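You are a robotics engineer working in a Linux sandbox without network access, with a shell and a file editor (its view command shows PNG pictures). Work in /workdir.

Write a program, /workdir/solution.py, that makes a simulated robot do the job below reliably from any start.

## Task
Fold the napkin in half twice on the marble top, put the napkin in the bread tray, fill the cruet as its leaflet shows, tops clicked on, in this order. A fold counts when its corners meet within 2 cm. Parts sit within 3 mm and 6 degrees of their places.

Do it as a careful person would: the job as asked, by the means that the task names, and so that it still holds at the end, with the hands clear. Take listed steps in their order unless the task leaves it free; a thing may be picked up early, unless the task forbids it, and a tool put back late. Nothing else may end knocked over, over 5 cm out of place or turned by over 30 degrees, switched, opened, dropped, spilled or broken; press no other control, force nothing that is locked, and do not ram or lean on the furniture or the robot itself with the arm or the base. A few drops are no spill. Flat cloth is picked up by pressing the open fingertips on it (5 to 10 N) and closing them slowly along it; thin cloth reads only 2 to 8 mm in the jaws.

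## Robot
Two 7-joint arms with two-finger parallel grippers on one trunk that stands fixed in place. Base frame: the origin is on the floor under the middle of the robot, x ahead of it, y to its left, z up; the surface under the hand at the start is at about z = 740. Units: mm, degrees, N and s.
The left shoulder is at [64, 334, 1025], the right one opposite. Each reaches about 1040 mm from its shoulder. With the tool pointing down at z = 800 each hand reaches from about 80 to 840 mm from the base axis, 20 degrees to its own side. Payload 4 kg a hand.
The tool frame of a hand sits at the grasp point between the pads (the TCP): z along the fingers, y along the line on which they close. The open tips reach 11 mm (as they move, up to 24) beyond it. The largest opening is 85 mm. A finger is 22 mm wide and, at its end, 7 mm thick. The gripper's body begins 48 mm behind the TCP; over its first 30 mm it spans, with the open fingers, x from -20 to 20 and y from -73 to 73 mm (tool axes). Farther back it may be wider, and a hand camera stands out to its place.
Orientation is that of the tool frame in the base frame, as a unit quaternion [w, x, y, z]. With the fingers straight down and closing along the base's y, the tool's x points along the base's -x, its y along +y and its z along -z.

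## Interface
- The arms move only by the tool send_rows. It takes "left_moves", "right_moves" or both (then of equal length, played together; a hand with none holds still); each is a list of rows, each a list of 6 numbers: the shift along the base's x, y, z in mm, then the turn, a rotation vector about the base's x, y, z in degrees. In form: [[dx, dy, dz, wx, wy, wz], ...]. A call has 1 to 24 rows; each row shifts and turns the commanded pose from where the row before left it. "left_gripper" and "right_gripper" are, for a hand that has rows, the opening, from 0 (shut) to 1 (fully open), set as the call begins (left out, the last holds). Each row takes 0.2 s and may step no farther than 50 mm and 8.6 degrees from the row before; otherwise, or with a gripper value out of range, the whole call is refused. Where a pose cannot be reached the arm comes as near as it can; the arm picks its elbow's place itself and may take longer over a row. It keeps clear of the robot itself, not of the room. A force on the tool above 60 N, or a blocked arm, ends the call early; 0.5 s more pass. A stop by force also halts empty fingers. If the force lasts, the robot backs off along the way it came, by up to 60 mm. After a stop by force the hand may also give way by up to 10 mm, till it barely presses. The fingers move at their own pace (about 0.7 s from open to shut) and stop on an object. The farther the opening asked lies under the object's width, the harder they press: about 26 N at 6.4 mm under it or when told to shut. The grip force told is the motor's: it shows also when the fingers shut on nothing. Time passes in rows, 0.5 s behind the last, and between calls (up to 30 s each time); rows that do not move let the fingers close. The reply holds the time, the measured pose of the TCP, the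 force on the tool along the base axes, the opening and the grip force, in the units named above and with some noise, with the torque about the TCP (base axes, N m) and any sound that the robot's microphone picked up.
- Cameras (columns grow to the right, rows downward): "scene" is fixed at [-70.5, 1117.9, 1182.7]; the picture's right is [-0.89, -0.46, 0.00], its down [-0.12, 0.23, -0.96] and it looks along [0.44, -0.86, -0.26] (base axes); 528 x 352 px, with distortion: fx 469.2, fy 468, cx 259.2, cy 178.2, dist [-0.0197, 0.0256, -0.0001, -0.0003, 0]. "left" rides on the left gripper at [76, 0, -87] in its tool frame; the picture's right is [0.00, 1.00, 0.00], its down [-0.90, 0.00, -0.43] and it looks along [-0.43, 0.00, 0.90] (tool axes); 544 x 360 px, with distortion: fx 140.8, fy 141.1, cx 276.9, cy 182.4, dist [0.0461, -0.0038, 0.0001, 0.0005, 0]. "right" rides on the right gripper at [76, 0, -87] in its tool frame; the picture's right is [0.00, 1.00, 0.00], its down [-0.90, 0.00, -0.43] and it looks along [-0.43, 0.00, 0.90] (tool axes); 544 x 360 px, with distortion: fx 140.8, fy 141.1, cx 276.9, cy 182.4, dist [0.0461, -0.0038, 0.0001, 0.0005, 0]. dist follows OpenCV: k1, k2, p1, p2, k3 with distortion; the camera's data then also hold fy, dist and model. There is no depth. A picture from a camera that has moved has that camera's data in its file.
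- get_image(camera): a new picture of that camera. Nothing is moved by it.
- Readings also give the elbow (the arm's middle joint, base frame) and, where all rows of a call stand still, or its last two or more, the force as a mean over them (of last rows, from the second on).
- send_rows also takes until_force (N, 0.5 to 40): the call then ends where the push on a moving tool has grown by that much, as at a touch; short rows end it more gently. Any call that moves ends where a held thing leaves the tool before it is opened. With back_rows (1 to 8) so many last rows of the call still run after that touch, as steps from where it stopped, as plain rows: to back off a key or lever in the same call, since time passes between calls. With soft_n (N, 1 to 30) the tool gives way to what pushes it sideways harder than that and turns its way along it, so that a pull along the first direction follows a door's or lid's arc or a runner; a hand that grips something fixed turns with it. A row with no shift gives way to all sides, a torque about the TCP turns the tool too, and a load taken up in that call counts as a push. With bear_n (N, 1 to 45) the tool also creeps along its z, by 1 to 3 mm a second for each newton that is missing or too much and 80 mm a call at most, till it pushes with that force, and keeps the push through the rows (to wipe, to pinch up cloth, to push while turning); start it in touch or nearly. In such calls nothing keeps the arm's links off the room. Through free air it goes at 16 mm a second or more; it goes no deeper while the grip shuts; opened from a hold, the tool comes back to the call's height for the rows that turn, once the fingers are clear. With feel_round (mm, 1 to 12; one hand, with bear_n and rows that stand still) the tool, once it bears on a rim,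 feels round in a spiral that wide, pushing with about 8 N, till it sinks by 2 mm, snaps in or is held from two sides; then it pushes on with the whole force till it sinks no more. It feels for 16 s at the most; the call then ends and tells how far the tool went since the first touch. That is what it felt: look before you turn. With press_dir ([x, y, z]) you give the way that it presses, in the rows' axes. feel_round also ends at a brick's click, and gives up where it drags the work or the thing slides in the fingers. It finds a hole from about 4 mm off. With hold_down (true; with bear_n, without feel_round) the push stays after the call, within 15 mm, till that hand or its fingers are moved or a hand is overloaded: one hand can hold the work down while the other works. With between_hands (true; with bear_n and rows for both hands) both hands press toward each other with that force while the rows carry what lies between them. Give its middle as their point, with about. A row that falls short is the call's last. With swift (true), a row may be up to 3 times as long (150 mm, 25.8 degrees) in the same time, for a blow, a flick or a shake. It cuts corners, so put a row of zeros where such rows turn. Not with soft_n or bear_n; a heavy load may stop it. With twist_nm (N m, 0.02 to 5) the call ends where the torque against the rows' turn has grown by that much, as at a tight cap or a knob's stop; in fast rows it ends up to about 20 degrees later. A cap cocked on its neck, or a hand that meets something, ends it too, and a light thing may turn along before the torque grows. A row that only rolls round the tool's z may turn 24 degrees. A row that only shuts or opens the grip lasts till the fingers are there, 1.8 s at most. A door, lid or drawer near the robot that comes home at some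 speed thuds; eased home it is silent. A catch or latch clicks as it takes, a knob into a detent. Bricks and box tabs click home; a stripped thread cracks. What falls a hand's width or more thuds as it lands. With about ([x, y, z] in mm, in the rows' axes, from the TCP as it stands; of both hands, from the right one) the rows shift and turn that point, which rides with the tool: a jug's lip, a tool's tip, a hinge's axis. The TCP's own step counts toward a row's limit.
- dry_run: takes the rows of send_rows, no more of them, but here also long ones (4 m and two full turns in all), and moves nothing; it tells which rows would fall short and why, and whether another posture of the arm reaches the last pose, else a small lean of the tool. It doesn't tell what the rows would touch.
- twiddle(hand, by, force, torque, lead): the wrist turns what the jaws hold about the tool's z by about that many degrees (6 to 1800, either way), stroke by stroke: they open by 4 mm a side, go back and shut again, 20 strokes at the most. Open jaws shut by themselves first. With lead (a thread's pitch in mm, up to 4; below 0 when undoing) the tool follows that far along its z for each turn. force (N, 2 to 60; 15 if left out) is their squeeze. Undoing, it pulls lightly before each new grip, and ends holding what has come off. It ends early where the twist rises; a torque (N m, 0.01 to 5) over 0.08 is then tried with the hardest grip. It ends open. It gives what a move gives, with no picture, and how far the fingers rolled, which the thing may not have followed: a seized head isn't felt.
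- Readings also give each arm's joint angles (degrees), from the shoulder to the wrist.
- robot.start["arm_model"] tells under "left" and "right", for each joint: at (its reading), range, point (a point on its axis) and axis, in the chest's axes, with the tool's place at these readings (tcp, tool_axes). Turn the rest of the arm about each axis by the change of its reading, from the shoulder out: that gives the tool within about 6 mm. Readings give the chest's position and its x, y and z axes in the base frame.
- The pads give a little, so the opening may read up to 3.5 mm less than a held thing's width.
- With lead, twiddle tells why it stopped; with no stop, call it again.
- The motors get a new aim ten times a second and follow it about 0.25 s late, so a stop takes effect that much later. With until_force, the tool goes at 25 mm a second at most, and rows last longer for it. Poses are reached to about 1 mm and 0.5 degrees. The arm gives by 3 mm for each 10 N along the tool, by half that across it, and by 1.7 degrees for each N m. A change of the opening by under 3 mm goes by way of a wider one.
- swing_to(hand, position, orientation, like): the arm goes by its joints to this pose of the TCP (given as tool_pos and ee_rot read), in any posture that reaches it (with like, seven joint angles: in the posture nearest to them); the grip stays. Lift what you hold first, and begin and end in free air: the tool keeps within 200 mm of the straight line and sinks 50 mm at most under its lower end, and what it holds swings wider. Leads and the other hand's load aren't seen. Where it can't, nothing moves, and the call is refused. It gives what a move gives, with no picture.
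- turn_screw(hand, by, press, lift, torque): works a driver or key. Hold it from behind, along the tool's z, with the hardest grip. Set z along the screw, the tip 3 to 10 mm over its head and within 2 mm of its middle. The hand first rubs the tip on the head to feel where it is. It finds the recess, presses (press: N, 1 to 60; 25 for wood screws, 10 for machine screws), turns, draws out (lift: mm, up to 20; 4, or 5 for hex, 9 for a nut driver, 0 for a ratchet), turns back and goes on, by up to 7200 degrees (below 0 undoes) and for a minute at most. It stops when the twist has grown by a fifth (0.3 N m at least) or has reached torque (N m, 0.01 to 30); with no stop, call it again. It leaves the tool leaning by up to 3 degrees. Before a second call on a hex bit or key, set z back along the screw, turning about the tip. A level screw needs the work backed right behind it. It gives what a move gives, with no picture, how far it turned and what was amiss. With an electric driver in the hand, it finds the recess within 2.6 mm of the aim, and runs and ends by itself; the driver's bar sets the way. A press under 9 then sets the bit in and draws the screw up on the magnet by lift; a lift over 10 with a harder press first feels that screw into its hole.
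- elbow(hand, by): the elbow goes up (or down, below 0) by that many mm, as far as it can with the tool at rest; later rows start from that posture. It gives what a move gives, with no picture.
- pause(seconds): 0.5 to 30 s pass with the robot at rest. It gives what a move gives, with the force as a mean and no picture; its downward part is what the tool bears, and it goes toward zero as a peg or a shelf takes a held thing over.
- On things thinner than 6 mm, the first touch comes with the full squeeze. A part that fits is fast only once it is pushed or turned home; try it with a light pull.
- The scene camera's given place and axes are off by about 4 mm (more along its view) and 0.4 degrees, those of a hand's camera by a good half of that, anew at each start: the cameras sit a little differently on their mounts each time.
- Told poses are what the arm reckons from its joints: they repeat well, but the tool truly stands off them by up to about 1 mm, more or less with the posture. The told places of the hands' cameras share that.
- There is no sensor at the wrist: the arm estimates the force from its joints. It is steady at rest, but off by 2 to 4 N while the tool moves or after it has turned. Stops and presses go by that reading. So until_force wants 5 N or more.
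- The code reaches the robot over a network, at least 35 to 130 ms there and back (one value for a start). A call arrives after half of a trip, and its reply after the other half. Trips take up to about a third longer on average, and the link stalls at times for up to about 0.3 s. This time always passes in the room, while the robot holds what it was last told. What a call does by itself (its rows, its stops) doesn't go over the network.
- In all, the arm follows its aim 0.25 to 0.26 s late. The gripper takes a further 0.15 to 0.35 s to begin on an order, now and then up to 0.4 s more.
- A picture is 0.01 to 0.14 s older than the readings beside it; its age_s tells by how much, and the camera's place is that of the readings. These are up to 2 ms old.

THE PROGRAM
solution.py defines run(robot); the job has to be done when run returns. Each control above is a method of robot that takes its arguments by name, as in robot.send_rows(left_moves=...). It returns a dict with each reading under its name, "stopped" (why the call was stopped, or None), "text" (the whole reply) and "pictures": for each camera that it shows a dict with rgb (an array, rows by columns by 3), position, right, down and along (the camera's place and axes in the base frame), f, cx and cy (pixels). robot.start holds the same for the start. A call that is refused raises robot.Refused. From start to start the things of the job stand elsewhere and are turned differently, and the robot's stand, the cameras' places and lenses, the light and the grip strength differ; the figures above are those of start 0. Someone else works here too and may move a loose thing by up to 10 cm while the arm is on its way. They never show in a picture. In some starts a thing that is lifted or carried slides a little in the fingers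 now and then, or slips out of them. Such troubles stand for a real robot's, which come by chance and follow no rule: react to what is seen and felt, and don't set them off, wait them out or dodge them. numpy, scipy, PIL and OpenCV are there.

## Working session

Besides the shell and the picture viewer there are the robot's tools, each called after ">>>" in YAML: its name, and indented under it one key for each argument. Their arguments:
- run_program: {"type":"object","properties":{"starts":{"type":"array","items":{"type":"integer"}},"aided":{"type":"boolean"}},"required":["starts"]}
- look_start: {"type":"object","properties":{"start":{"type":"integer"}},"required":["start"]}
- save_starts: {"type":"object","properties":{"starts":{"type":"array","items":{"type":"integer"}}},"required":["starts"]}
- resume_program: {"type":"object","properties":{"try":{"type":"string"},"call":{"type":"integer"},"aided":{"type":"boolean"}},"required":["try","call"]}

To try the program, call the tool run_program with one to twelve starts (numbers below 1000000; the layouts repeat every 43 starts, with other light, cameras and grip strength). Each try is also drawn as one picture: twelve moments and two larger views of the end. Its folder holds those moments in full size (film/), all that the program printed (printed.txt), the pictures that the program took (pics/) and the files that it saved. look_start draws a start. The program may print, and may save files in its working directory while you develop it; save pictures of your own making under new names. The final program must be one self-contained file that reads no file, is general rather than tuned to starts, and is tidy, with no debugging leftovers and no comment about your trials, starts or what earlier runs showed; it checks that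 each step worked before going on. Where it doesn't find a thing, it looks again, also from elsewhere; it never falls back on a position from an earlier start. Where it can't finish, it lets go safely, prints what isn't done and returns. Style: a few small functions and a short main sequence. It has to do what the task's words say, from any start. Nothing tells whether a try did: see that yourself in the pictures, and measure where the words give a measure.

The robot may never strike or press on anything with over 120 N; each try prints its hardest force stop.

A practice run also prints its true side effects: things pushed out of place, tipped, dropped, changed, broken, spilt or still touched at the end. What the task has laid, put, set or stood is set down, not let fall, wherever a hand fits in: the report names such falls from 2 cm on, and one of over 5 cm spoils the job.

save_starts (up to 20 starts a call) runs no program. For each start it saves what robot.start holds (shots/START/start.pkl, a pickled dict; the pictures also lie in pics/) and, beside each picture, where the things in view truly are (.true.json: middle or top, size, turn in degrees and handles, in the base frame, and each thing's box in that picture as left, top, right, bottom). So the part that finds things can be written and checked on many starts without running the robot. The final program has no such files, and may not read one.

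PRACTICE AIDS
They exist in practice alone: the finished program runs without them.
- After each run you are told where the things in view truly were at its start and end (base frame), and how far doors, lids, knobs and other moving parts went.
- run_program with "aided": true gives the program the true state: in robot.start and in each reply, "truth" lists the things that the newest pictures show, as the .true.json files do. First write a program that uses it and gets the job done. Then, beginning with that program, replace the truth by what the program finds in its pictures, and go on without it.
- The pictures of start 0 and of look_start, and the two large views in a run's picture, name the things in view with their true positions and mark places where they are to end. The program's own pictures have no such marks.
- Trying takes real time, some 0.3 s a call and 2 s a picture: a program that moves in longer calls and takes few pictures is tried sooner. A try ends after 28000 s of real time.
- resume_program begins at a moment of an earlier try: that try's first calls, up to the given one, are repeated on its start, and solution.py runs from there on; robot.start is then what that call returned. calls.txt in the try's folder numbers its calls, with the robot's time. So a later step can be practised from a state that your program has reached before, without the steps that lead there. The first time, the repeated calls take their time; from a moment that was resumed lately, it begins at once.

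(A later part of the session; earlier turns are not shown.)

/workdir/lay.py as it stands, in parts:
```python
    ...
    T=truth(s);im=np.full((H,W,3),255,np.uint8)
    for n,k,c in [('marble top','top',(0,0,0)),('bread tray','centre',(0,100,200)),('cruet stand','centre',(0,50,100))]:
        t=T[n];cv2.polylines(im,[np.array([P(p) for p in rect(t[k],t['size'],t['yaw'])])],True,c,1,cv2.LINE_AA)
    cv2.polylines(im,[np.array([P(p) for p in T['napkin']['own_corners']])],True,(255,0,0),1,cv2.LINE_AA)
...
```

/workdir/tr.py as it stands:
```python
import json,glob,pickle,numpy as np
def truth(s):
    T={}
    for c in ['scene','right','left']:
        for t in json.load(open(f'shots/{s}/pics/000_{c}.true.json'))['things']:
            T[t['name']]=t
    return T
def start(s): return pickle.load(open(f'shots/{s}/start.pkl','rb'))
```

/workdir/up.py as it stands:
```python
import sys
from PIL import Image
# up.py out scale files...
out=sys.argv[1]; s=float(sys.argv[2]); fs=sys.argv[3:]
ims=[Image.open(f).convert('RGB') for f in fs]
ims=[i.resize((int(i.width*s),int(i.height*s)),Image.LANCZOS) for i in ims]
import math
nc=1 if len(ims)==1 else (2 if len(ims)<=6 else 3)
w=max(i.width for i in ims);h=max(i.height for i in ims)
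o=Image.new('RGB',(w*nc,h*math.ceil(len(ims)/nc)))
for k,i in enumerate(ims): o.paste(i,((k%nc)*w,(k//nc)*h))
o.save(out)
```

```bash
cd /workdir; python3 -c "
from tr import *
for s in list(range(46))+[86,87]:
    T=truth(s);d=start(s)
    n=T['napkin'];c=np.array(n['own_corners'])
    sides=[int(np.linalg.norm(c[i]-c[(i+1)%4])) for i in range(4)]
    tr=T.get('tray',{})
    print(s,'mar',T['marble top']['top'][:2],'nap',n['centre'][:2],sides,n['top_z'],'tray',tr.get('top'),tr.get('yaw'),'stand',T.get('cruet stand',{}).get('centre'),T.get('cruet stand',{}).get('yaw'),len(T))
names=set()
for s in range(43): names|=set(truth(s))
print(names)
for s in range(43):
    for n,t in truth(s).items():
        if t.get('tilt',0) or t.get('foot_top_z',[740])[0]!=740: print(s,t)
"
sed -i "s/('bread tray','centre'/('tray','top'/; s/        t=T\[n\];cv2.polylines/        if n not in T: continue\n        t=T[n];cv2.polylines/" lay.py; python3 lay.py
```

```text
0 mar [693.0, -65.0] nap [555.0, -18.0] [282, 295, 295, 297] 757.0 tray [596.0, 265.0, 745.0] -83.0 stand [712.0, -354.0, 751.0] -87.0 13
1 mar [743.0, -15.0] nap [700.0, 29.0] [282, 297, 297, 296] 757.0 tray [716.0, 318.0, 745.0] -57.0 stand [659.0, -338.0, 751.0] -161.0 13
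2 mar [743.0, -115.0] nap [652.0, -69.0] [283, 297, 298, 296] 757.0 tray [719.0, 214.0, 745.0] -76.0 stand [753.0, -374.0, 751.0] -7.0 14
3 mar [593.0, -65.0] nap [501.0, -23.0] [282, 297, 297, 296] 757.0 tray [642.0, 278.0, 745.0] -111.0 stand [631.0, -440.0, 751.0] -118.0 13
4 mar [643.0, -15.0] nap [571.0, 44.0] [283, 297, 297, 297] 757.0 tray [591.0, 344.0, 745.0] -78.0 stand [644.0, -218.0, 751.0] -98.0 13
5 mar [593.0, -65.0] nap [500.0, -19.0] [283, 298, 297, 297] 756.0 tray [393.0, 248.0, 745.0] -95.0 stand [580.0, -349.0, 751.0] -90.0 13
6 mar [593.0, -15.0] nap [525.0, 22.0] [283, 297, 297, 297] 757.0 tray [542.0, 316.0, 745.0] -70.0 stand [617.0, -392.0, 751.0] 98.0 14
7 mar [593.0, -115.0] nap [508.0, -53.0] [283, 298, 295, 296] 757.0 tray [506.0, 230.0, 745.0] -119.0 stand [559.0, -343.0, 751.0] -94.0 14
8 mar [743.0, -65.0] nap [675.0, -24.0] [283, 297, 297, 296] 757.0 tray [561.0, 279.0, 745.0] -83.0 stand [740.0, -348.0, 751.0] -96.0 13
9 mar [693.0, -65.0] nap [631.0, -32.0] [282, 298, 298, 296] 757.0 tray [629.0, 274.0, 745.0] -69.0 stand [702.0, -422.0, 751.0] 91.0 12
10 mar [593.0, -115.0] nap [515.0, -89.0] [281, 298, 297, 297] 757.0 tray [483.0, 247.0, 745.0] -98.0 stand [599.0, -355.0, 751.0] 164.0 13
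11 mar [643.0, -15.0] nap [590.0, 31.0] [283, 297, 288, 297] 757.0 tray [675.0, 303.0, 745.0] -101.0 stand [631.0, -387.0, 751.0] -13.0 13
12 mar [643.0, -15.0] nap [584.0, 28.0] [283, 297, 297, 297] 757.0 tray [472.0, 288.0, 745.0] -91.0 stand [663.0, -267.0, 751.0] -14.0 13
13 mar [643.0, -15.0] nap [524.0, 16.0] [282, 298, 297, 297] 757.0 tray [444.0, 313.0, 745.0] -75.0 stand [646.0, -365.0, 751.0] 5.0 13
14 mar [742.0, -15.0] nap [665.0, 10.0] [281, 298, 297, 296] 757.0 tray [699.0, 308.0, 745.0] -88.0 stand [749.0, -252.0, 751.0] -112.0 13
15 mar [742.0, -15.0] nap [690.0, 1.0] [282, 297, 297, 296] 756.0 tray [767.0, 311.0, 745.0] -80.0 stand [754.0, -256.0, 751.0] -79.0 12
16 mar [643.0, -15.0] nap [540.0, 40.0] [283, 297, 289, 298] 757.0 tray [610.0, 327.0, 745.0] -119.0 stand [649.0, -233.0, 751.0] 125.0 13
17 mar [593.0, -65.0] nap [547.0, -10.0] [282, 296, 297, 297] 757.0 tray [439.0, 256.0, 745.0] -107.0 stand [624.0, -326.0, 751.0] -64.0 13
18 mar [593.0, -65.0] nap [508.0, -15.0] [283, 297, 297, 296] 757.0 tray [469.0, 260.0, 745.0] -115.0 stand [576.0, -332.0, 751.0] -89.0 13
19 mar [743.0, -15.0] nap [685.0, -31.0] [286, 294, 297, 293] 758.0 tray [593.0, 285.0, 745.0] -82.0 stand [698.0, -315.0, 751.0] -179.0 13
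20 mar [743.0, -15.0] nap [635.0, 28.0] [282, 298, 297, 297] 757.0 tray [532.0, 331.0, 745.0] -89.0 stand [746.0, -369.0, 751.0] -39.0 13
21 mar [543.0, -15.0] nap [442.0, 42.0] [283, 297, 297, 296] 757.0 tray [590.0, 336.0, 745.0] -77.0 stand [547.0, -408.0, 751.0] 92.0 14
22 mar [743.0, -15.0] nap [648.0, 29.0] [282, 297, 297, 297] 757.0 tray [535.0, 332.0, 745.0] -87.0 stand [740.0, -283.0, 751.0] -89.0 13
23 mar [743.0, -15.0] nap [593.0, 20.0] [281, 298, 297, 296] 757.0 tray [759.0, 367.0, 745.0] -86.0 stand [755.0, -317.0, 751.0] 90.0 12
24 mar [593.0, -15.0] nap [542.0, 45.0] [281, 297, 297, 297] 757.0 tray [487.0, 304.0, 745.0] -71.0 stand [636.0, -335.0, 751.0] -177.0 15
25 mar [593.0, -15.0] nap [526.0, 34.0] [283, 297, 297, 296] 757.0 tray [432.0, 290.0, 745.0] -95.0 stand [563.0, -304.0, 751.0] -172.0 13
26 mar [543.0, -65.0] nap [446.0, -32.0] [283, 297, 297, 296] 757.0 tray [404.0, 278.0, 745.0] -98.0 stand [530.0, -350.0, 751.0] -90.0 13
27 mar [643.0, -15.0] nap [565.0, 11.0] [282, 298, 297, 297] 757.0 tray [642.0, 347.0, 745.0] -103.0 stand [631.0, -239.0, 751.0] 175.0 13
28 mar [643.0, -65.0] nap [589.0, -23.0] [283, 297, 297, 297] 757.0 tray [461.0, 255.0, 745.0] -81.0 stand [679.0, -398.0, 751.0] 1.0 13
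29 mar [643.0, -15.0] nap [589.0, 29.0] [283, 298, 297, 297] 757.0 tray [617.0, 302.0, 745.0] -88.0 stand [630.0, -300.0, 751.0] -90.0 12
30 mar [643.0, -15.0] nap [585.0, 26.0] [283, 297, 297, 297] 757.0 tray [587.0, 350.0, 745.0] -97.0 stand [650.0, -370.0, 751.0] 3.0 13
31 mar [693.0, -65.0] nap [628.0, -1.0] [283, 297, 297, 297] 757.0 tray [483.0, 259.0, 745.0] -94.0 stand [692.0, -268.0, 751.0] -93.0 13
32 mar [593.0, -15.0] nap [534.0, 4.0] [283, 297, 297, 296] 757.0 tray [499.0, 291.0, 745.0] -95.0 stand [574.0, -373.0, 751.0] 108.0 14
33 mar [593.0, -15.0] nap [542.0, 28.0] [283, 297, 297, 296] 757.0 tray [404.0, 331.0, 745.0] -80.0 stand [585.0, -296.0, 751.0] 39.0 13
34 mar [693.0, -65.0] nap [615.0, -20.0] [283, 297, 297, 297] 756.0 tray [528.0, 251.0, 745.0] -99.0 stand [686.0, -351.0, 751.0] -89.0 13
35 mar [743.0, -15.0] nap [623.0, 31.0] [283, 297, 298, 297] 757.0 tray [737.0, 362.0, 745.0] -95.0 stand [780.0, -278.0, 751.0] -24.0 13
36 mar [693.0, -15.0] nap [628.0, 27.0] [282, 297, 298, 297] 757.0 tray [533.0, 319.0, 745.0] -120.0 stand [671.0, -278.0, 751.0] 160.0 13
37 mar [743.0, -15.0] nap [686.0, 20.0] [283, 298, 297, 296] 757.0 tray [614.0, 313.0, 745.0] -110.0 stand [674.0, -309.0, 751.0] -85.0 12
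38 mar [693.0, -65.0] nap [622.0, -30.0] [282, 297, 298, 296] 757.0 tray [661.0, 311.0, 745.0] -84.0 stand [665.0, -358.0, 751.0] -96.0 13
39 mar [643.0, -65.0] nap [550.0, -16.0] [283, 297, 292, 298] 757.0 tray [668.0, 252.0, 745.0] -93.0 stand [676.0, -280.0, 751.0] -68.0 13
40 mar [743.0, -15.0] nap [689.0, 36.0] [284, 298, 298, 297] 757.0 tray [631.0, 293.0, 745.0] -86.0 stand [726.0, -307.0, 751.0] -82.0 13
41 mar [593.0, -115.0] nap [486.0, -79.0] [282, 298, 297, 297] 757.0 tray [542.0, 270.0, 745.0] -89.0 stand [598.0, -471.0, 751.0] 25.0 12
42 mar [643.0, -15.0] nap [534.0, 6.0] [283, 297, 297, 297] 757.0 tray [493.0, 309.0, 745.0] -97.0 stand [656.0, -323.0, 751.0] -97.0 14
43 mar [693.0, -65.0] nap [555.0, -18.0] [282, 295, 295, 297] 757.0 tray [596.0, 265.0, 745.0] -83.0 stand [712.0, -354.0, 751.0] -87.0 13
44 mar [743.0, -15.0] nap [700.0, 29.0] [282, 297, 297, 296] 757.0 tray [716.0, 318.0, 745.0] -57.0 stand [659.0, -338.0, 751.0] -161.0 12
45 mar [743.0, -115.0] nap [652.0, -69.0] [283, 297, 298, 296] 757.0 tray [719.0, 214.0, 745.0] -76.0 stand [753.0, -374.0, 751.0] -7.0 13
86 mar [693.0, -65.0] nap [555.0, -18.0] [282, 295, 295, 297] 757.0 tray [596.0, 265.0, 745.0] -83.0 stand [712.0, -354.0, 751.0] -87.0 12
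87 mar [743.0, -15.0] nap [700.0, 29.0] [282, 297, 297, 296] 757.0 tray [716.0, 318.0, 745.0] -57.0 stand [659.0, -338.0, 751.0] -161.0 13
{'label', 'bread tray', 'cheese pot lid', 'bottle cap', 'chilli pot lid', 'cheese pot', 'shaker top', 'marble top', 'tray', 'oil bottle', 'napkin', 'chilli pot', 'cruet leaflet', 'cruet stand', 'salt shaker'}
2 {'name': 'label', 'centre': [688.0, 448.0, 816.0], 'size': [76.0, 60.0, 0.0], 'yaw': -90.0, 'tilt': 0, 'foot_top_z': [815.0, 816.0], 'box': [414, 210, 463, 232]}
15 {'name': 'salt shaker', 'centre': [561.0, -178.0, 775.0], 'size': [40.0, 40.0, 70.0], 'yaw': -76.0, 'tilt': 1, 'foot_top_z': [740.0, 811.0], 'box': [170, 144, 200, 164]}
23 {'name': 'salt shaker', 'centre': [450.0, -83.0, 775.0], 'size': [40.0, 40.0, 70.0], 'yaw': -18.0, 'tilt': 2, 'foot_top_z': [740.0, 811.0], 'box': [195, 136, 223, 156]}
24 {'name': 'label', 'centre': [538.0, 548.0, 816.0], 'size': [76.0, 60.0, 0.0], 'yaw': -90.0, 'tilt': 0, 'foot_top_z': [815.0, 816.0], 'box': [471, 147, 542, 180]}
```

View /workdir/v/lay0.png

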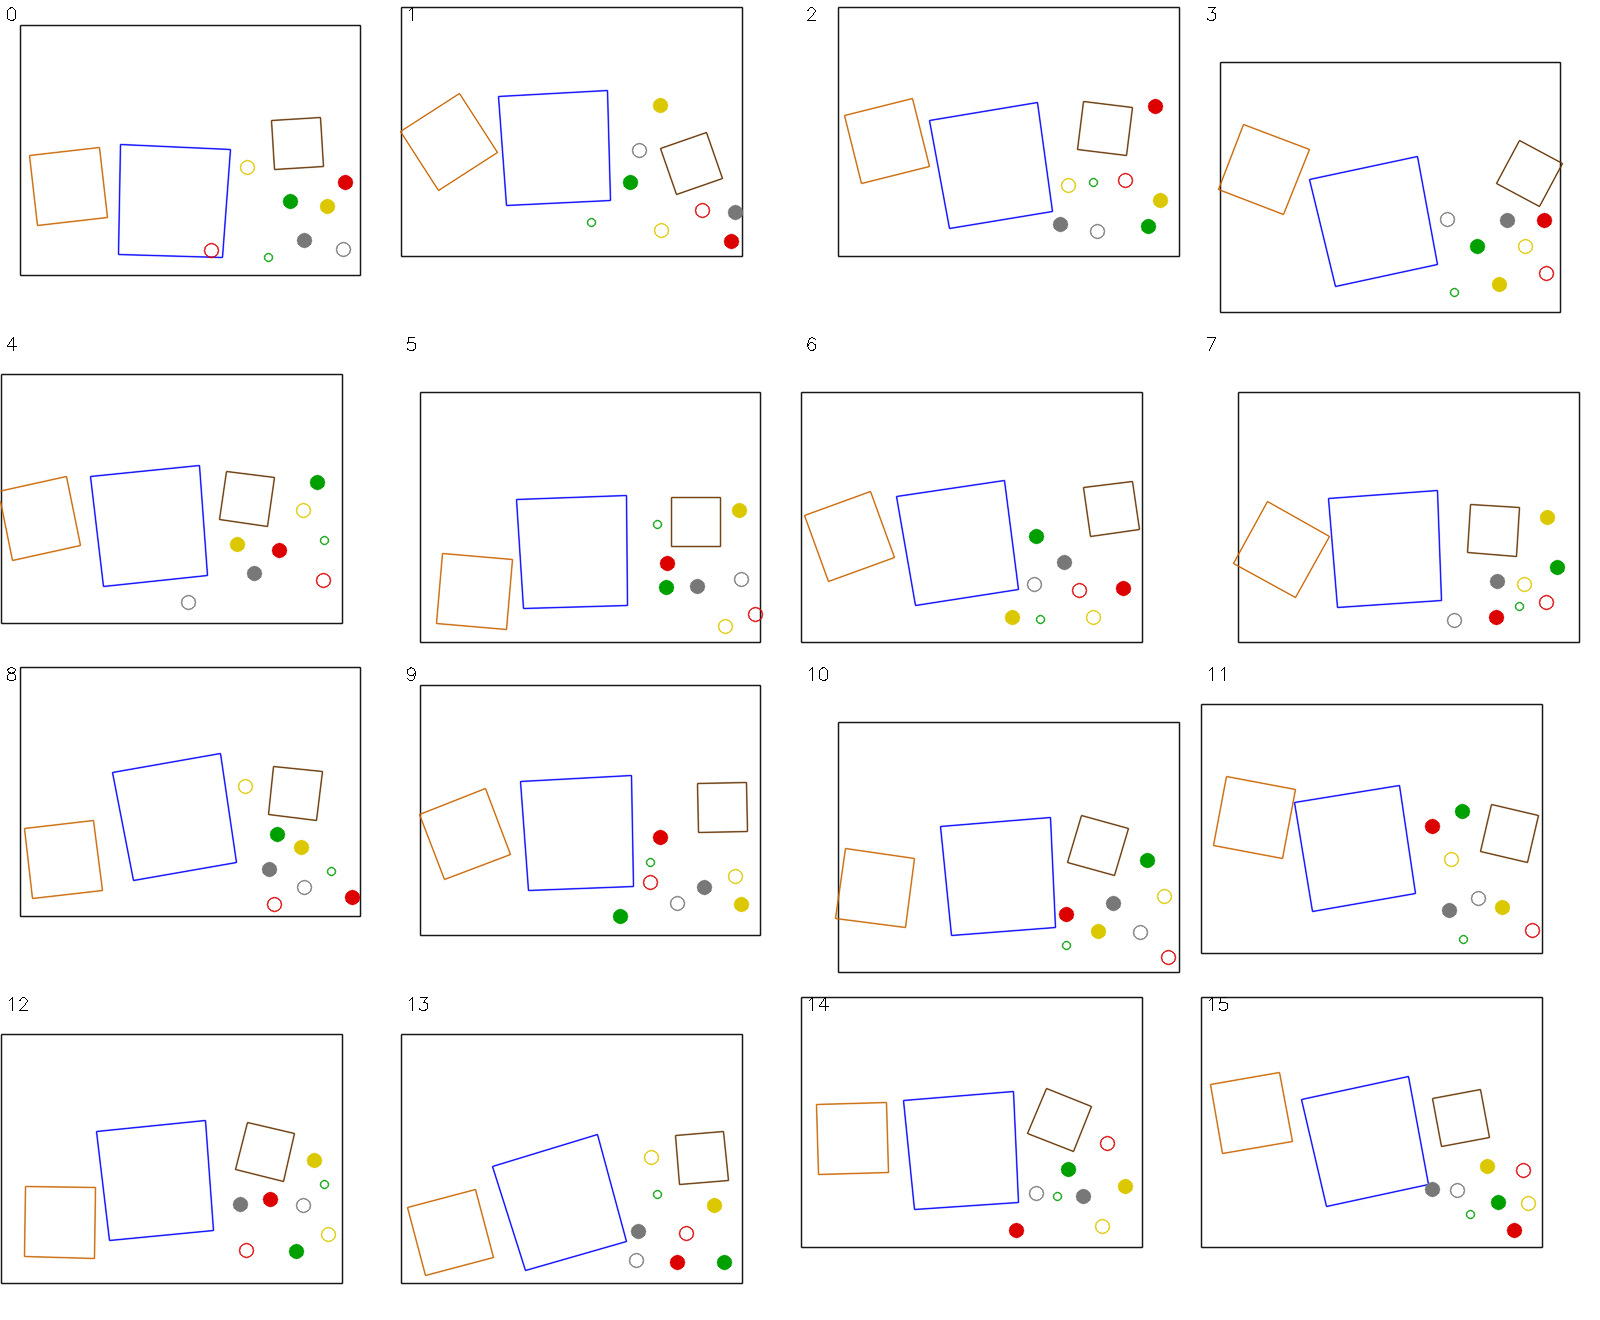

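View /workdir/v/lay1.png

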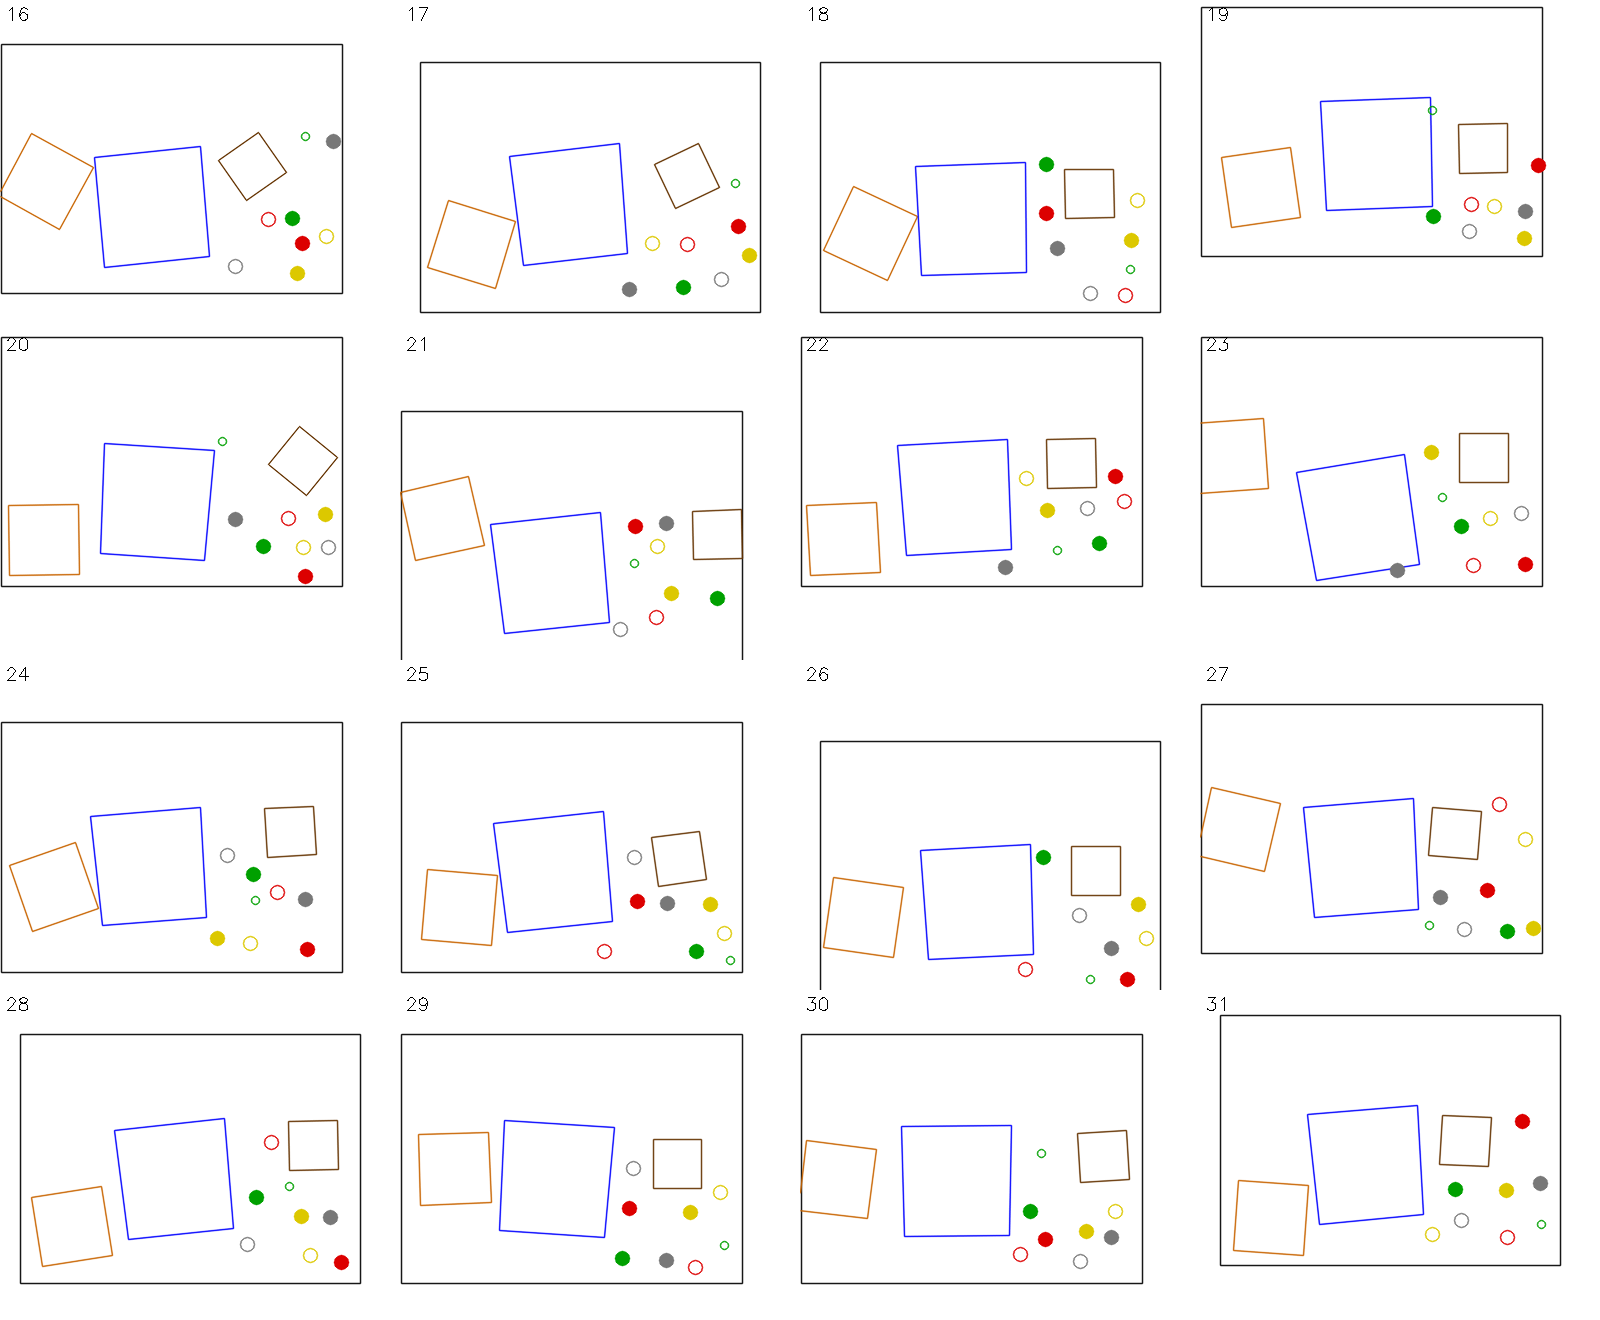

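View /workdir/v/lay2.png

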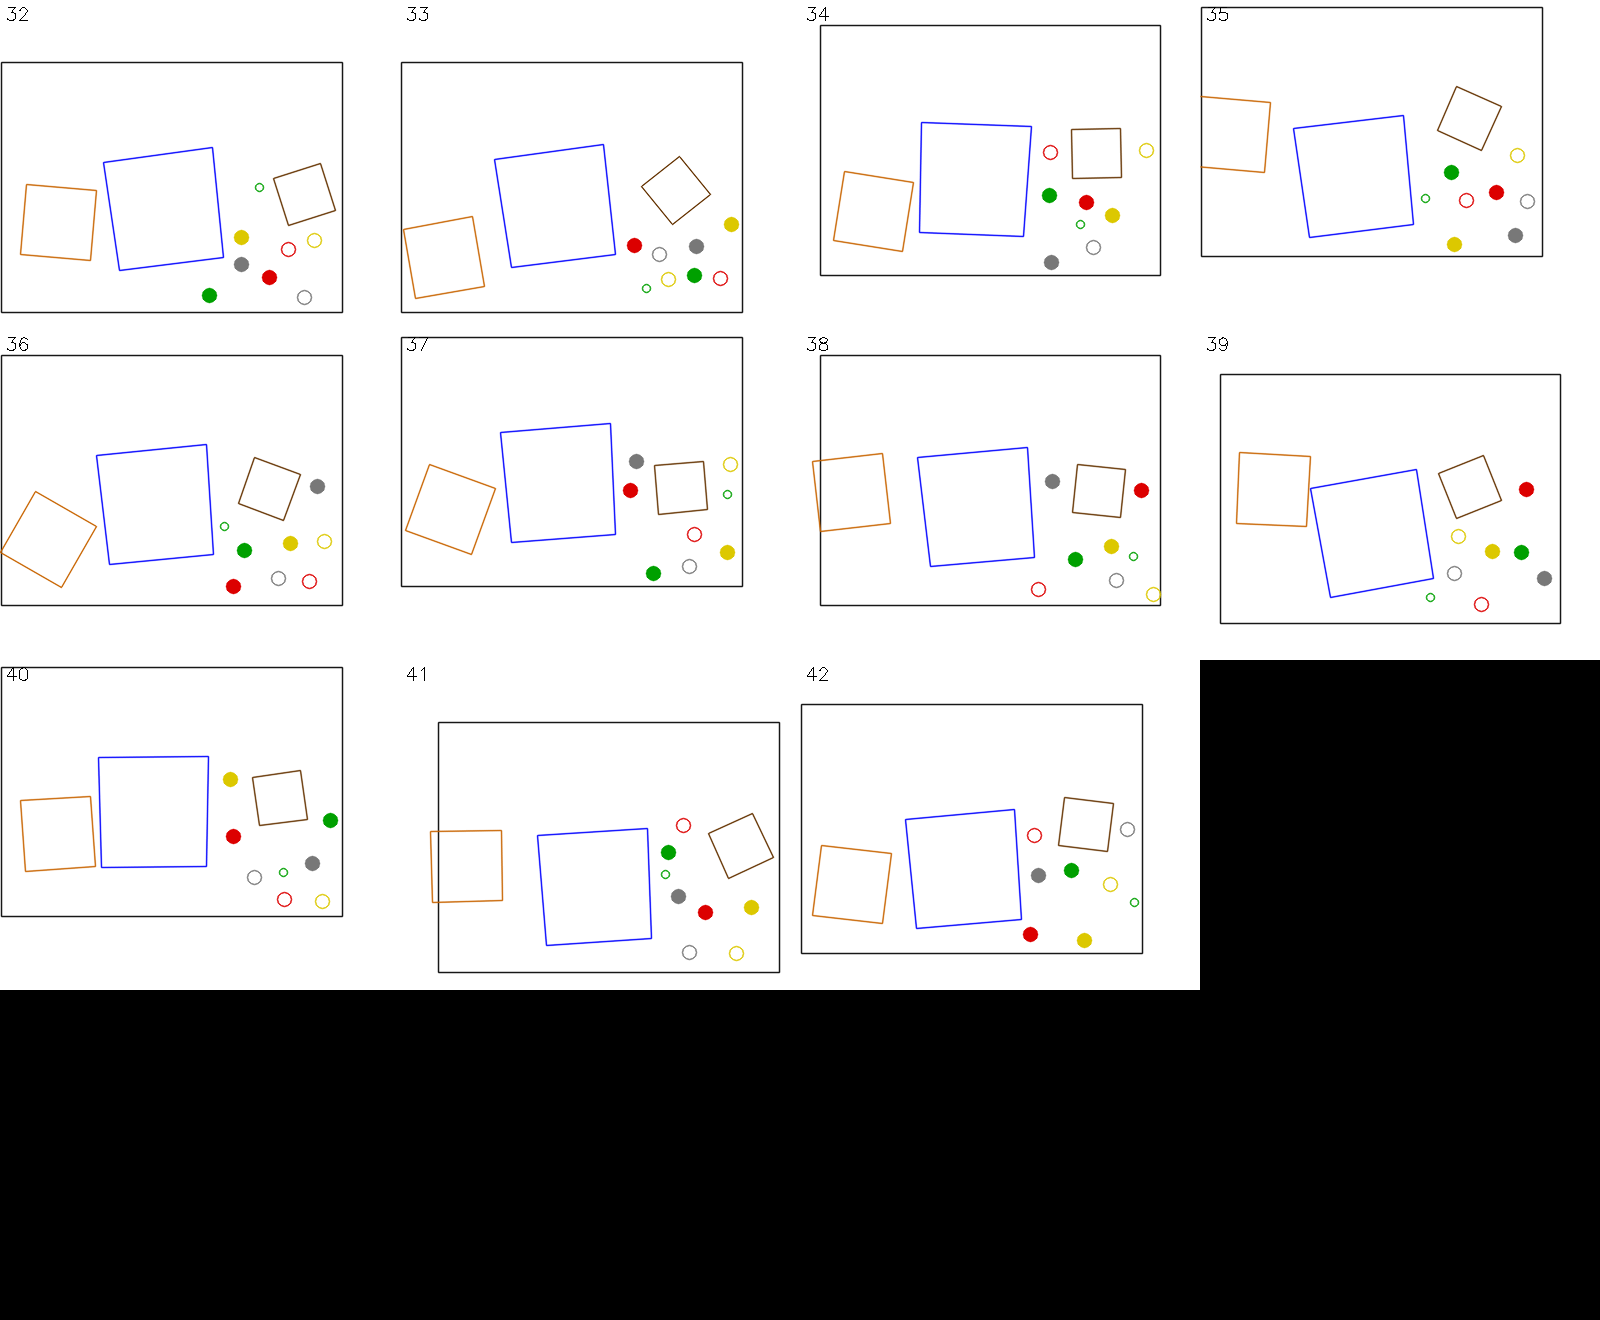

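```bash
cd /workdir; mkdir -p dev; cat > dev/base.py <<'E'
import numpy as np, cv2, pickle, time
from scipy.spatial.transform import Rotation as Rot
DOWN = Rot.from_quat([0,1,0,0])
def down(yaw=0,pitch=0): return Rot.from_euler('z',yaw,degrees=True)*Rot.from_euler('y',pitch,degrees=True)*DOWN
class Bot:
    def __init__(s,robot):
        s.r=robot; s.last=robot.start; s.n=0
    def pos(s,h): return np.array(s.last[h+'_tool_pos'],float)
    def rot(s,h):
        w,x,y,z=s.last[h+'_ee_rot']; return Rot.from_quat([x,y,z,w])
    def call(s,name,**k):
        r=getattr(s.r,name)(**k)
        if 'left_tool_pos' in r: s.last=r
        return r
    def rows(s,h,p,R,step=40,deg=8,n=None):
        d=np.array(p,float)-s.pos(h); w=np.degrees(((R if R is not None else s.rot(h))*s.rot(h).inv()).as_rotvec())
        n=n or max(1,int(np.ceil(max(np.linalg.norm(d)/step,np.linalg.norm(w)/deg))))
        return [list(np.r_[d,w]/n)]*n
    def go(s,h,p,R=None,grip=None,step=40,**k):
        rows=s.rows(h,p,R,step)
        for i in range(0,len(rows),24):
            a={h+'_moves':[[float(x) for x in r] for r in rows[i:i+24]]}
            if grip is not None: a[h+'_gripper']=grip
            r=s.call('send_rows',**a,**k)
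            if r['stopped']: print('STOP',r['stopped']); break
        return r
    def pic(s,c,name=None):
        r=s.r.get_image(camera=c); p=r['pictures'][c]
        s.n+=1
        pickle.dump((p,r.get('truth'),{k:v for k,v in s.last.items() if k!='pictures'}),open(f'p{s.n:03d}_{name or c}.pkl','wb'))
        return p
    def truth(s):
        return {t['name']:t for t in s.last['truth']}
    def show(s,h,tag=''):
        l=s.last; print(tag,l['clock'],h,l[h+'_tool_pos'],'F',l[h+'_contact_force'],'gap',l[h+'_finger_gap'],l[h+'_grasp_force'],'J',l[h+'_joint angles'],l['stopped'])
E
cat > dev/e1.py <<'E'
def run(robot):
    b=Bot(robot)
    print(type(robot.start['truth']), robot.start['truth'])
    t=time.time()
    r=b.go('left',[400,300,1050],down()); print(r['text']); print(list(r.keys()), list(r['pictures'].keys()))
    r=b.go('right',[560,-200,1000],down(0,-20),grip=1); b.show('right'); b.pic('right')
    r=b.go('right',[700,-200,1020],down(0,-60)); b.show('right'); b.pic('right')
    r=b.go('right',[800,-200,1060],down(0,-75)); b.show('right'); b.pic('right')
    r=b.go('right',[650,-300,950],down(0,0)); b.show('right'); b.pic('right')
    r=b.go('right',[712,-354,830],down(0,0)); b.show('right'); b.pic('right')
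    r=b.go('right',[600,-354,900],down(0,0)); b.show('right'); b.pic('right')
    r=b.go('right',[500,-380,880],down(0,0)); b.show('right'); b.pic('right')
    r=b.go('right',[450,-250,880],down(0,0)); b.show('right'); b.pic('right')
    r=b.go('right',[420,-200,790],down(-60,-30)); b.show('right'); b.pic('right')
    b.pic('scene')
    print(time.time()-t)
E
cat dev/base.py dev/e1.py > solution.py
```

```text
(no output)
```

>>> run_program:
  starts: [0]
  aided: true

```text
start 0: the program ran to its end; ended at 16 s after 20 calls; force stops 0; side effects: none; picture: runs/004_start0/film.png
truly, at the start (base frame, mm): napkin middle [555.0, -18.0, 742.0], its own corners [[413.0, 131.0, 741.0], [403.0, -151.0, 754.0], [697.0, -172.0, 741.0], [710.0, 123.0, 741.0]], 99% lying open; marble top top [693.0, -65.0, 740.0], turned -90.0 degrees; tray top [596.0, 265.0, 745.0], turned -83.0 degrees; cruet stand middle [712.0, -354.0, 751.0], turned -87.0 degrees; oil bottle middle [556.0, -334.0, 791.0], turned -45.0 degrees; salt shaker middle [450.0, -374.0, 775.0], turned 77.0 degrees; chilli pot middle [608.0, -483.0, 767.0], turned -166.0 degrees; cheese pot middle [542.0, -436.0, 767.0], turned 86.0 degrees; bottle cap middle [405.0, -277.0, 748.0], turned -30.0 degrees; shaker top middle [425.0, -479.0, 749.0], turned 171.0 degrees; chilli pot lid middle [424.0, -122.0, 747.0], turned -141.0 degrees; cheese pot lid middle [646.0, -220.0, 747.0], turned 68.0 degrees; bread tray middle [596.0, 265.0, 757.0], turned -83.0 degrees
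truly, at the end (base frame, mm): napkin middle [555.0, -18.0, 742.0], its own corners [[413.0, 131.0, 741.0], [403.0, -151.0, 754.0], [697.0, -172.0, 741.0], [710.0, 123.0, 741.0]], 99% lying open; marble top top [693.0, -65.0, 740.0], turned -90.0 degrees; tray top [596.0, 265.0, 745.0], turned -83.0 degrees; cruet stand middle [712.0, -354.0, 751.0], turned -87.0 degrees; oil bottle middle [556.0, -334.0, 791.0], turned -45.0 degrees; salt shaker middle [450.0, -374.0, 775.0], turned 77.0 degrees; chilli pot middle [608.0, -483.0, 767.0], turned -166.0 degrees; cheese pot middle [542.0, -436.0, 767.0], turned 86.0 degrees; bottle cap middle [405.0, -277.0, 748.0], turned -30.0 degrees; shaker top middle [425.0, -479.0, 749.0], turned 171.0 degrees; chilli pot lid middle [424.0, -122.0, 747.0], turned -141.0 degrees; cheese pot lid middle [646.0, -220.0, 747.0], turned 68.0 degrees; cruet leaflet middle [903.0, -231.0, 873.0], turned -91.0 degrees; bread tray middle [596.0, 265.0, 757.0], turned -83.0 degrees; label middle [638.0, 498.0, 816.0], turned -90.0 degrees; mailer right inner wall middle [505.0, 574.0, 741.0], turned to 0.0 degrees (shut 90.0, open 0.0)
truly, parts that move: mailer right inner wall turns from 90 (shut) to 0 (open) degrees: 0 at the start, 0 to 0 on the way, 0 at the end
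s: [[1.0, 0.0, 0.0], [0.0, 1.0, 0.0], [0.0, 0.0, 1.0]]
['stopped', 'text', 'clock', 'left_tool_pos', 'left_ee_rot', 'left_contact_force', 'left_wrist_torque', 'left_finger_gap', 'left_grasp_force', 'left_joint angles', 'left_elbow', 'right_tool_pos', 'right_ee_rot', 'right_contact_force', 'right_wrist_torque', 'right_finger_gap', 'right_grasp_force', 'right_joint angles', 'right_elbow', "left joints allow a turn about the tool's z of", 'chest position', 'chest axes', 'truth', 'pictures'] []
 4.5 right [559.3, -200.3, 1000.0] F [0.7, -0.8, -0.6] gap 85.3 0.0 J [148.2, -37.0, 102.2, 98.5, 54.8, 64.9, 120.3] None
 6.7 right [701.0, -199.0, 1020.4] F [1.3, 0.1, -0.6] gap 85.3 0.1 J [157.2, -37.8, 121.3, 113.0, 121.9, 47.5, 65.7] None
 7.9 right [799.1, -200.1, 1059.6] F [1.2, 0.8, -1.6] gap 85.3 0.0 J [159.9, -48.1, 123.8, 102.7, 143.6, 53.6, 59.2] None
 10.9 right [650.6, -300.5, 949.5] F [0.0, 0.9, -0.5] gap 85.3 0.0 J [154.2, -58.1, 108.0, 63.0, 54.1, 90.0, 147.8] None
 12.3 right [711.8, -354.0, 830.2] F [0.8, -0.3, 0.0] gap 85.3 0.1 J [155.7, -71.1, 113.4, 52.8, 60.7, 84.4, 157.0] None
STOP stopped in row 2 (right hand): the arm was blocked; the commanded pose is now the measured one
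 13.3 right [695.9, -350.8, 839.5] F [0.4, 0.6, 0.3] gap 85.3 0.1 J [153.7, -69.1, 112.6, 58.3, 60.4, 83.4, 154.1] stopped in row 2 (right hand): the arm was blocked; the commanded pose is now the measured one
STOP stopped in row 2 (right hand): the arm was blocked (upper arm on something outside); the commanded pose is now the measured one
 14.2 right [685.0, -336.1, 834.8] F [0.4, -0.6, -0.3] gap 85.3 0.0 J [153.7, -68.9, 112.1, 61.3, 60.4, 82.7, 152.7] stopped in row 2 (right hand): the arm was blocked (upper arm on something outside); the commanded pose is now the measured one
STOP stopped in row 2 (right hand): the arm was blocked (upper arm on something outside); the commanded pose is now the measured one
 15.2 right [672.3, -322.6, 831.6] F [-0.9, 0.4, -0.2] gap 85.3 0.1 J [153.7, -68.7, 111.7, 64.2, 60.2, 82.3, 150.8] stopped in row 2 (right hand): the arm was blocked (upper arm on something outside); the commanded pose is now the measured one
STOP stopped in row 2 (right hand): the arm was blocked; the commanded pose is now the measured one
 16.1 right [661.7, -313.0, 826.9] F [0.1, -1.1, -0.6] gap 85.3 0.1 J [153.5, -67.4, 113.1, 68.2, 59.4, 79.5, 146.8] stopped in row 2 (right hand): the arm was blocked; the commanded pose is now the measured one
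24.30002498626709
```

```bash
cd /workdir; ls -R runs/004_start0; cat runs/004_start0/calls.txt; tail -n +2 runs/004_start0/printed.txt | head -40
```

```text
runs/004_start0:
calls.txt
film
film.png
p001_right.pkl
p002_right.pkl
p003_right.pkl
p004_right.pkl
p005_right.pkl
p006_right.pkl
p007_right.pkl
p008_right.pkl
p009_right.pkl
p010_scene.pkl
pics
printed.txt
solution.py

runs/004_start0/film:
00_0s.png
01_0s.png
02_7s.png
03_7s.png
04_7s.png
05_12s.png
06_12s.png
07_16s.png
08_16s.png
09_16s.png
10_16s.png
11_16s.png

runs/004_start0/pics:
000_left.json
000_left.png
000_right.json
000_right.png
000_scene.json
000_scene.png
003_right.json
003_right.png
006_right.json
006_right.png
008_right.json
008_right.png
010_right.json
010_right.png
013_right.json
013_right.png
015_right.json
015_right.png
017_right.json
017_right.png
019_right.json
019_right.png
021_right.json
021_right.png
022_scene.json
022_scene.png
1 2.8 s send_rows
2 4.5 s send_rows
3 4.6 s get_image
4 6.7 s send_rows
5 6.7 s get_image
6 7.9 s send_rows
7 7.9 s get_image
8 10.9 s send_rows
9 11.0 s get_image
10 12.3 s send_rows
11 12.4 s get_image
12 13.3 s send_rows
13 13.4 s get_image
14 14.2 s send_rows
15 14.3 s get_image
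16 15.2 s send_rows
17 15.2 s get_image
18 16.1 s send_rows
19 16.2 s get_image
20 16.2 s get_image
clock: 2.8
left_tool_pos: [400.1, 299.9, 1049.4]
left_ee_rot: [0.0, -0.001, 1.0, -0.001]
left_contact_force: [-0.2, 0.8, 1.0]
left_wrist_torque: [-0.18, -0.04, 0.04]
left_finger_gap: 85.3
left_grasp_force: 0.0
left_joint angles: [7.0, 5.2, 2.5, 100.5, -0.3, 74.3, 175.5]
left_elbow: [99.0, 331.2, 1444.0]
right_tool_pos: [427.1, -336.3, 1085.5]
right_ee_rot: [0.001, 0.0, 1.0, 0.0]
right_contact_force: [-0.4, -0.8, 1.3]
right_wrist_torque: [0.05, 0.0, 0.09]
right_finger_gap: 85.3
right_grasp_force: 0.1
right_joint angles: [118.3, -34.7, 80.9, 92.5, 34.2, 93.0, 142.7]
right_elbow: [180.0, -530.9, 1373.9]
left joints allow a turn about the tool's z of: [0.0, -350.0]
chest position: [0.2, 0.0, 1025.0]
chest axes: [[1.0, 0.0, 0.0], [0.0, 1.0, 0.0], [0.0, 0.0, 1.0]]
['stopped', 'text', 'clock', 'left_tool_pos', 'left_ee_rot', 'left_contact_force', 'left_wrist_torque', 'left_finger_gap', 'left_grasp_force', 'left_joint angles', 'left_elbow', 'right_tool_pos', 'right_ee_rot', 'right_contact_force', 'right_wrist_torque', 'right_finger_gap', 'right_grasp_force', 'right_joint angles', 'right_elbow', "left joints allow a turn about the tool's z of", 'chest position', 'chest axes', 'truth', 'pictures'] []
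 4.5 right [559.3, -200.3, 1000.0] F [0.7, -0.8, -0.6] gap 85.3 0.0 J [148.2, -37.0, 102.2, 98.5, 54.8, 64.9, 120.3] None
 6.7 right [701.0, -199.0, 1020.4] F [1.3, 0.1, -0.6] gap 85.3 0.1 J [157.2, -37.8, 121.3, 113.0, 121.9, 47.5, 65.7] None
 7.9 right [799.1, -200.1, 1059.6] F [1.2, 0.8, -1.6] gap 85.3 0.0 J [159.9, -48.1, 123.8, 102.7, 143.6, 53.6, 59.2] None
 10.9 right [650.6, -300.5, 949.5] F [0.0, 0.9, -0.5] gap 85.3 0.0 J [154.2, -58.1, 108.0, 63.0, 54.1, 90.0, 147.8] None
 12.3 right [711.8, -354.0, 830.2] F [0.8, -0.3, 0.0] gap 85.3 0.1 J [155.7, -71.1, 113.4, 52.8, 60.7, 84.4, 157.0] None
STOP stopped in row 2 (right hand): the arm was blocked; the commanded pose is now the measured one
 13.3 right [695.9, -350.8, 839.5] F [0.4, 0.6, 0.3] gap 85.3 0.1 J [153.7, -69.1, 112.6, 58.3, 60.4, 83.4, 154.1] stopped in row 2 (right hand): the arm was blocked; the commanded pose is now the measured one
STOP stopped in row 2 (right hand): the arm was blocked (upper arm on something outside); the commanded pose is now the measured one
 14.2 right [685.0, -336.1, 834.8] F [0.4, -0.6, -0.3] gap 85.3 0.0 J [153.7, -68.9, 112.1, 61.3, 60.4, 82.7, 152.7] stopped in row 2 (right hand): the arm was blocked (upper arm on something outside); the commanded pose is now the measured one
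STOP stopped in row 2 (right hand): the arm was blocked (upper arm on something outside); the commanded pose is now the measured one
 15.2 right [672.3, -322.6, 831.6] F [-0.9, 0.4, -0.2] gap 85.3 0.1 J [153.7, -68.7, 111.7, 64.2, 60.2, 82.3, 150.8] stopped in row 2 (right hand): the arm was blocked (upper arm on something outside); the commanded pose is now the measured one
STOP stopped in row 2 (right hand): the arm was blocked; the commanded pose is now the measured one
 16.1 right [661.7, -313.0, 826.9] F [0.1, -1.1, -0.6] gap 85.3 0.1 J [153.5, -67.4, 113.1, 68.2, 59.4, 79.5, 146.8] stopped in row 2 (right hand): the arm was blocked; the commanded pose is now the measured one
24.30002498626709
```

View /workdir/runs/004_start0/film.png

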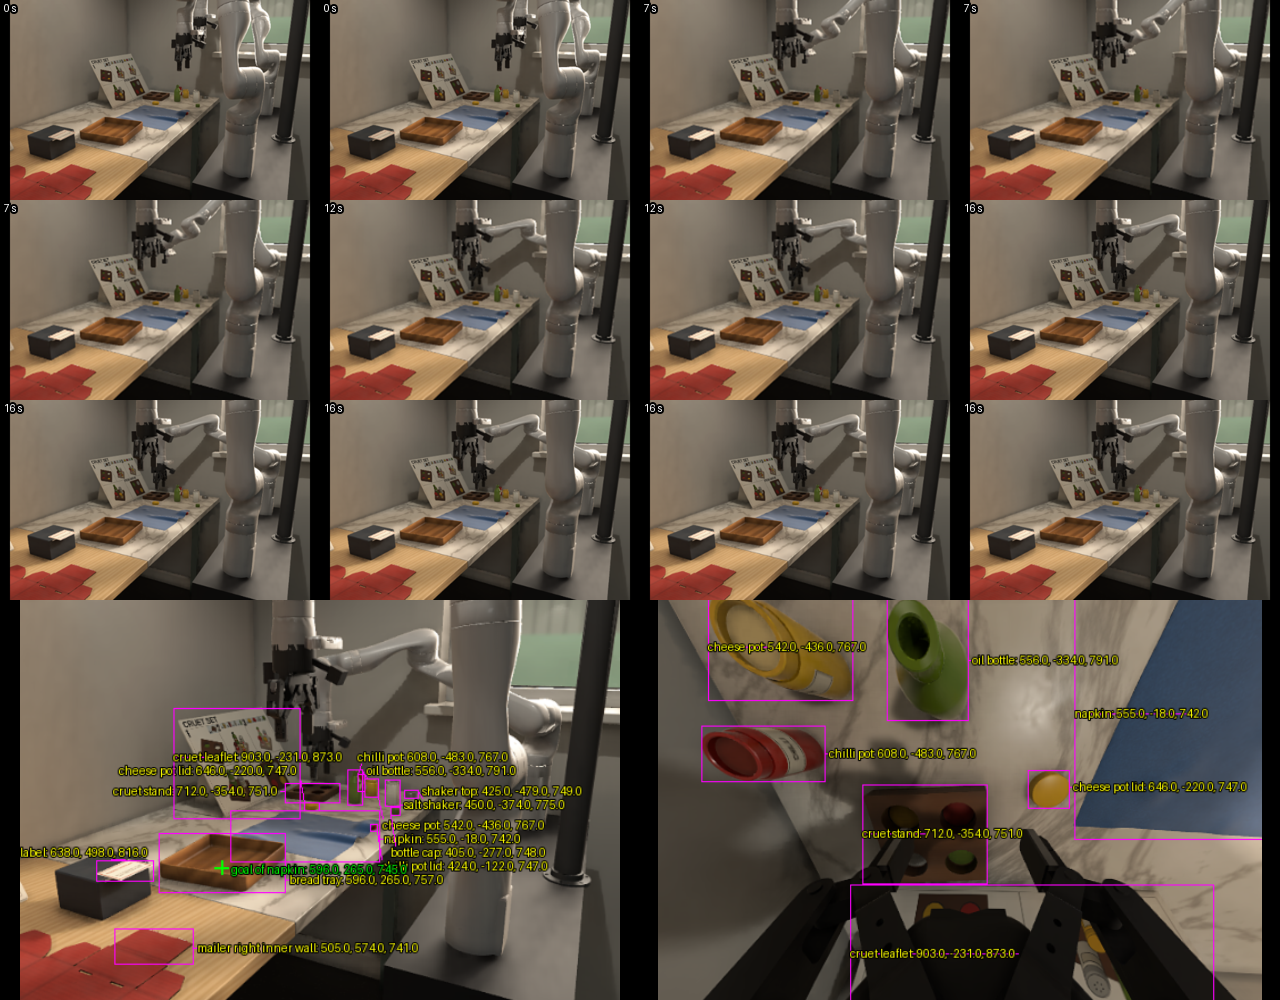

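```bash
cd /workdir; python3 -c "
from PIL import Image
P='runs/004_start0/pics/'
ims=[Image.open(P+f).rotate(180) for f in ['003_right.png','006_right.png','008_right.png','013_right.png']]
for k,i in enumerate(ims): i.save(f'v/t{k}.png')
"; python3 up.py v/a.png 1.6 v/t0.png v/t1.png v/t2.png v/t3.png; python3 up.py v/b.png 3 v/t2.png
```

```text
(no output)
```

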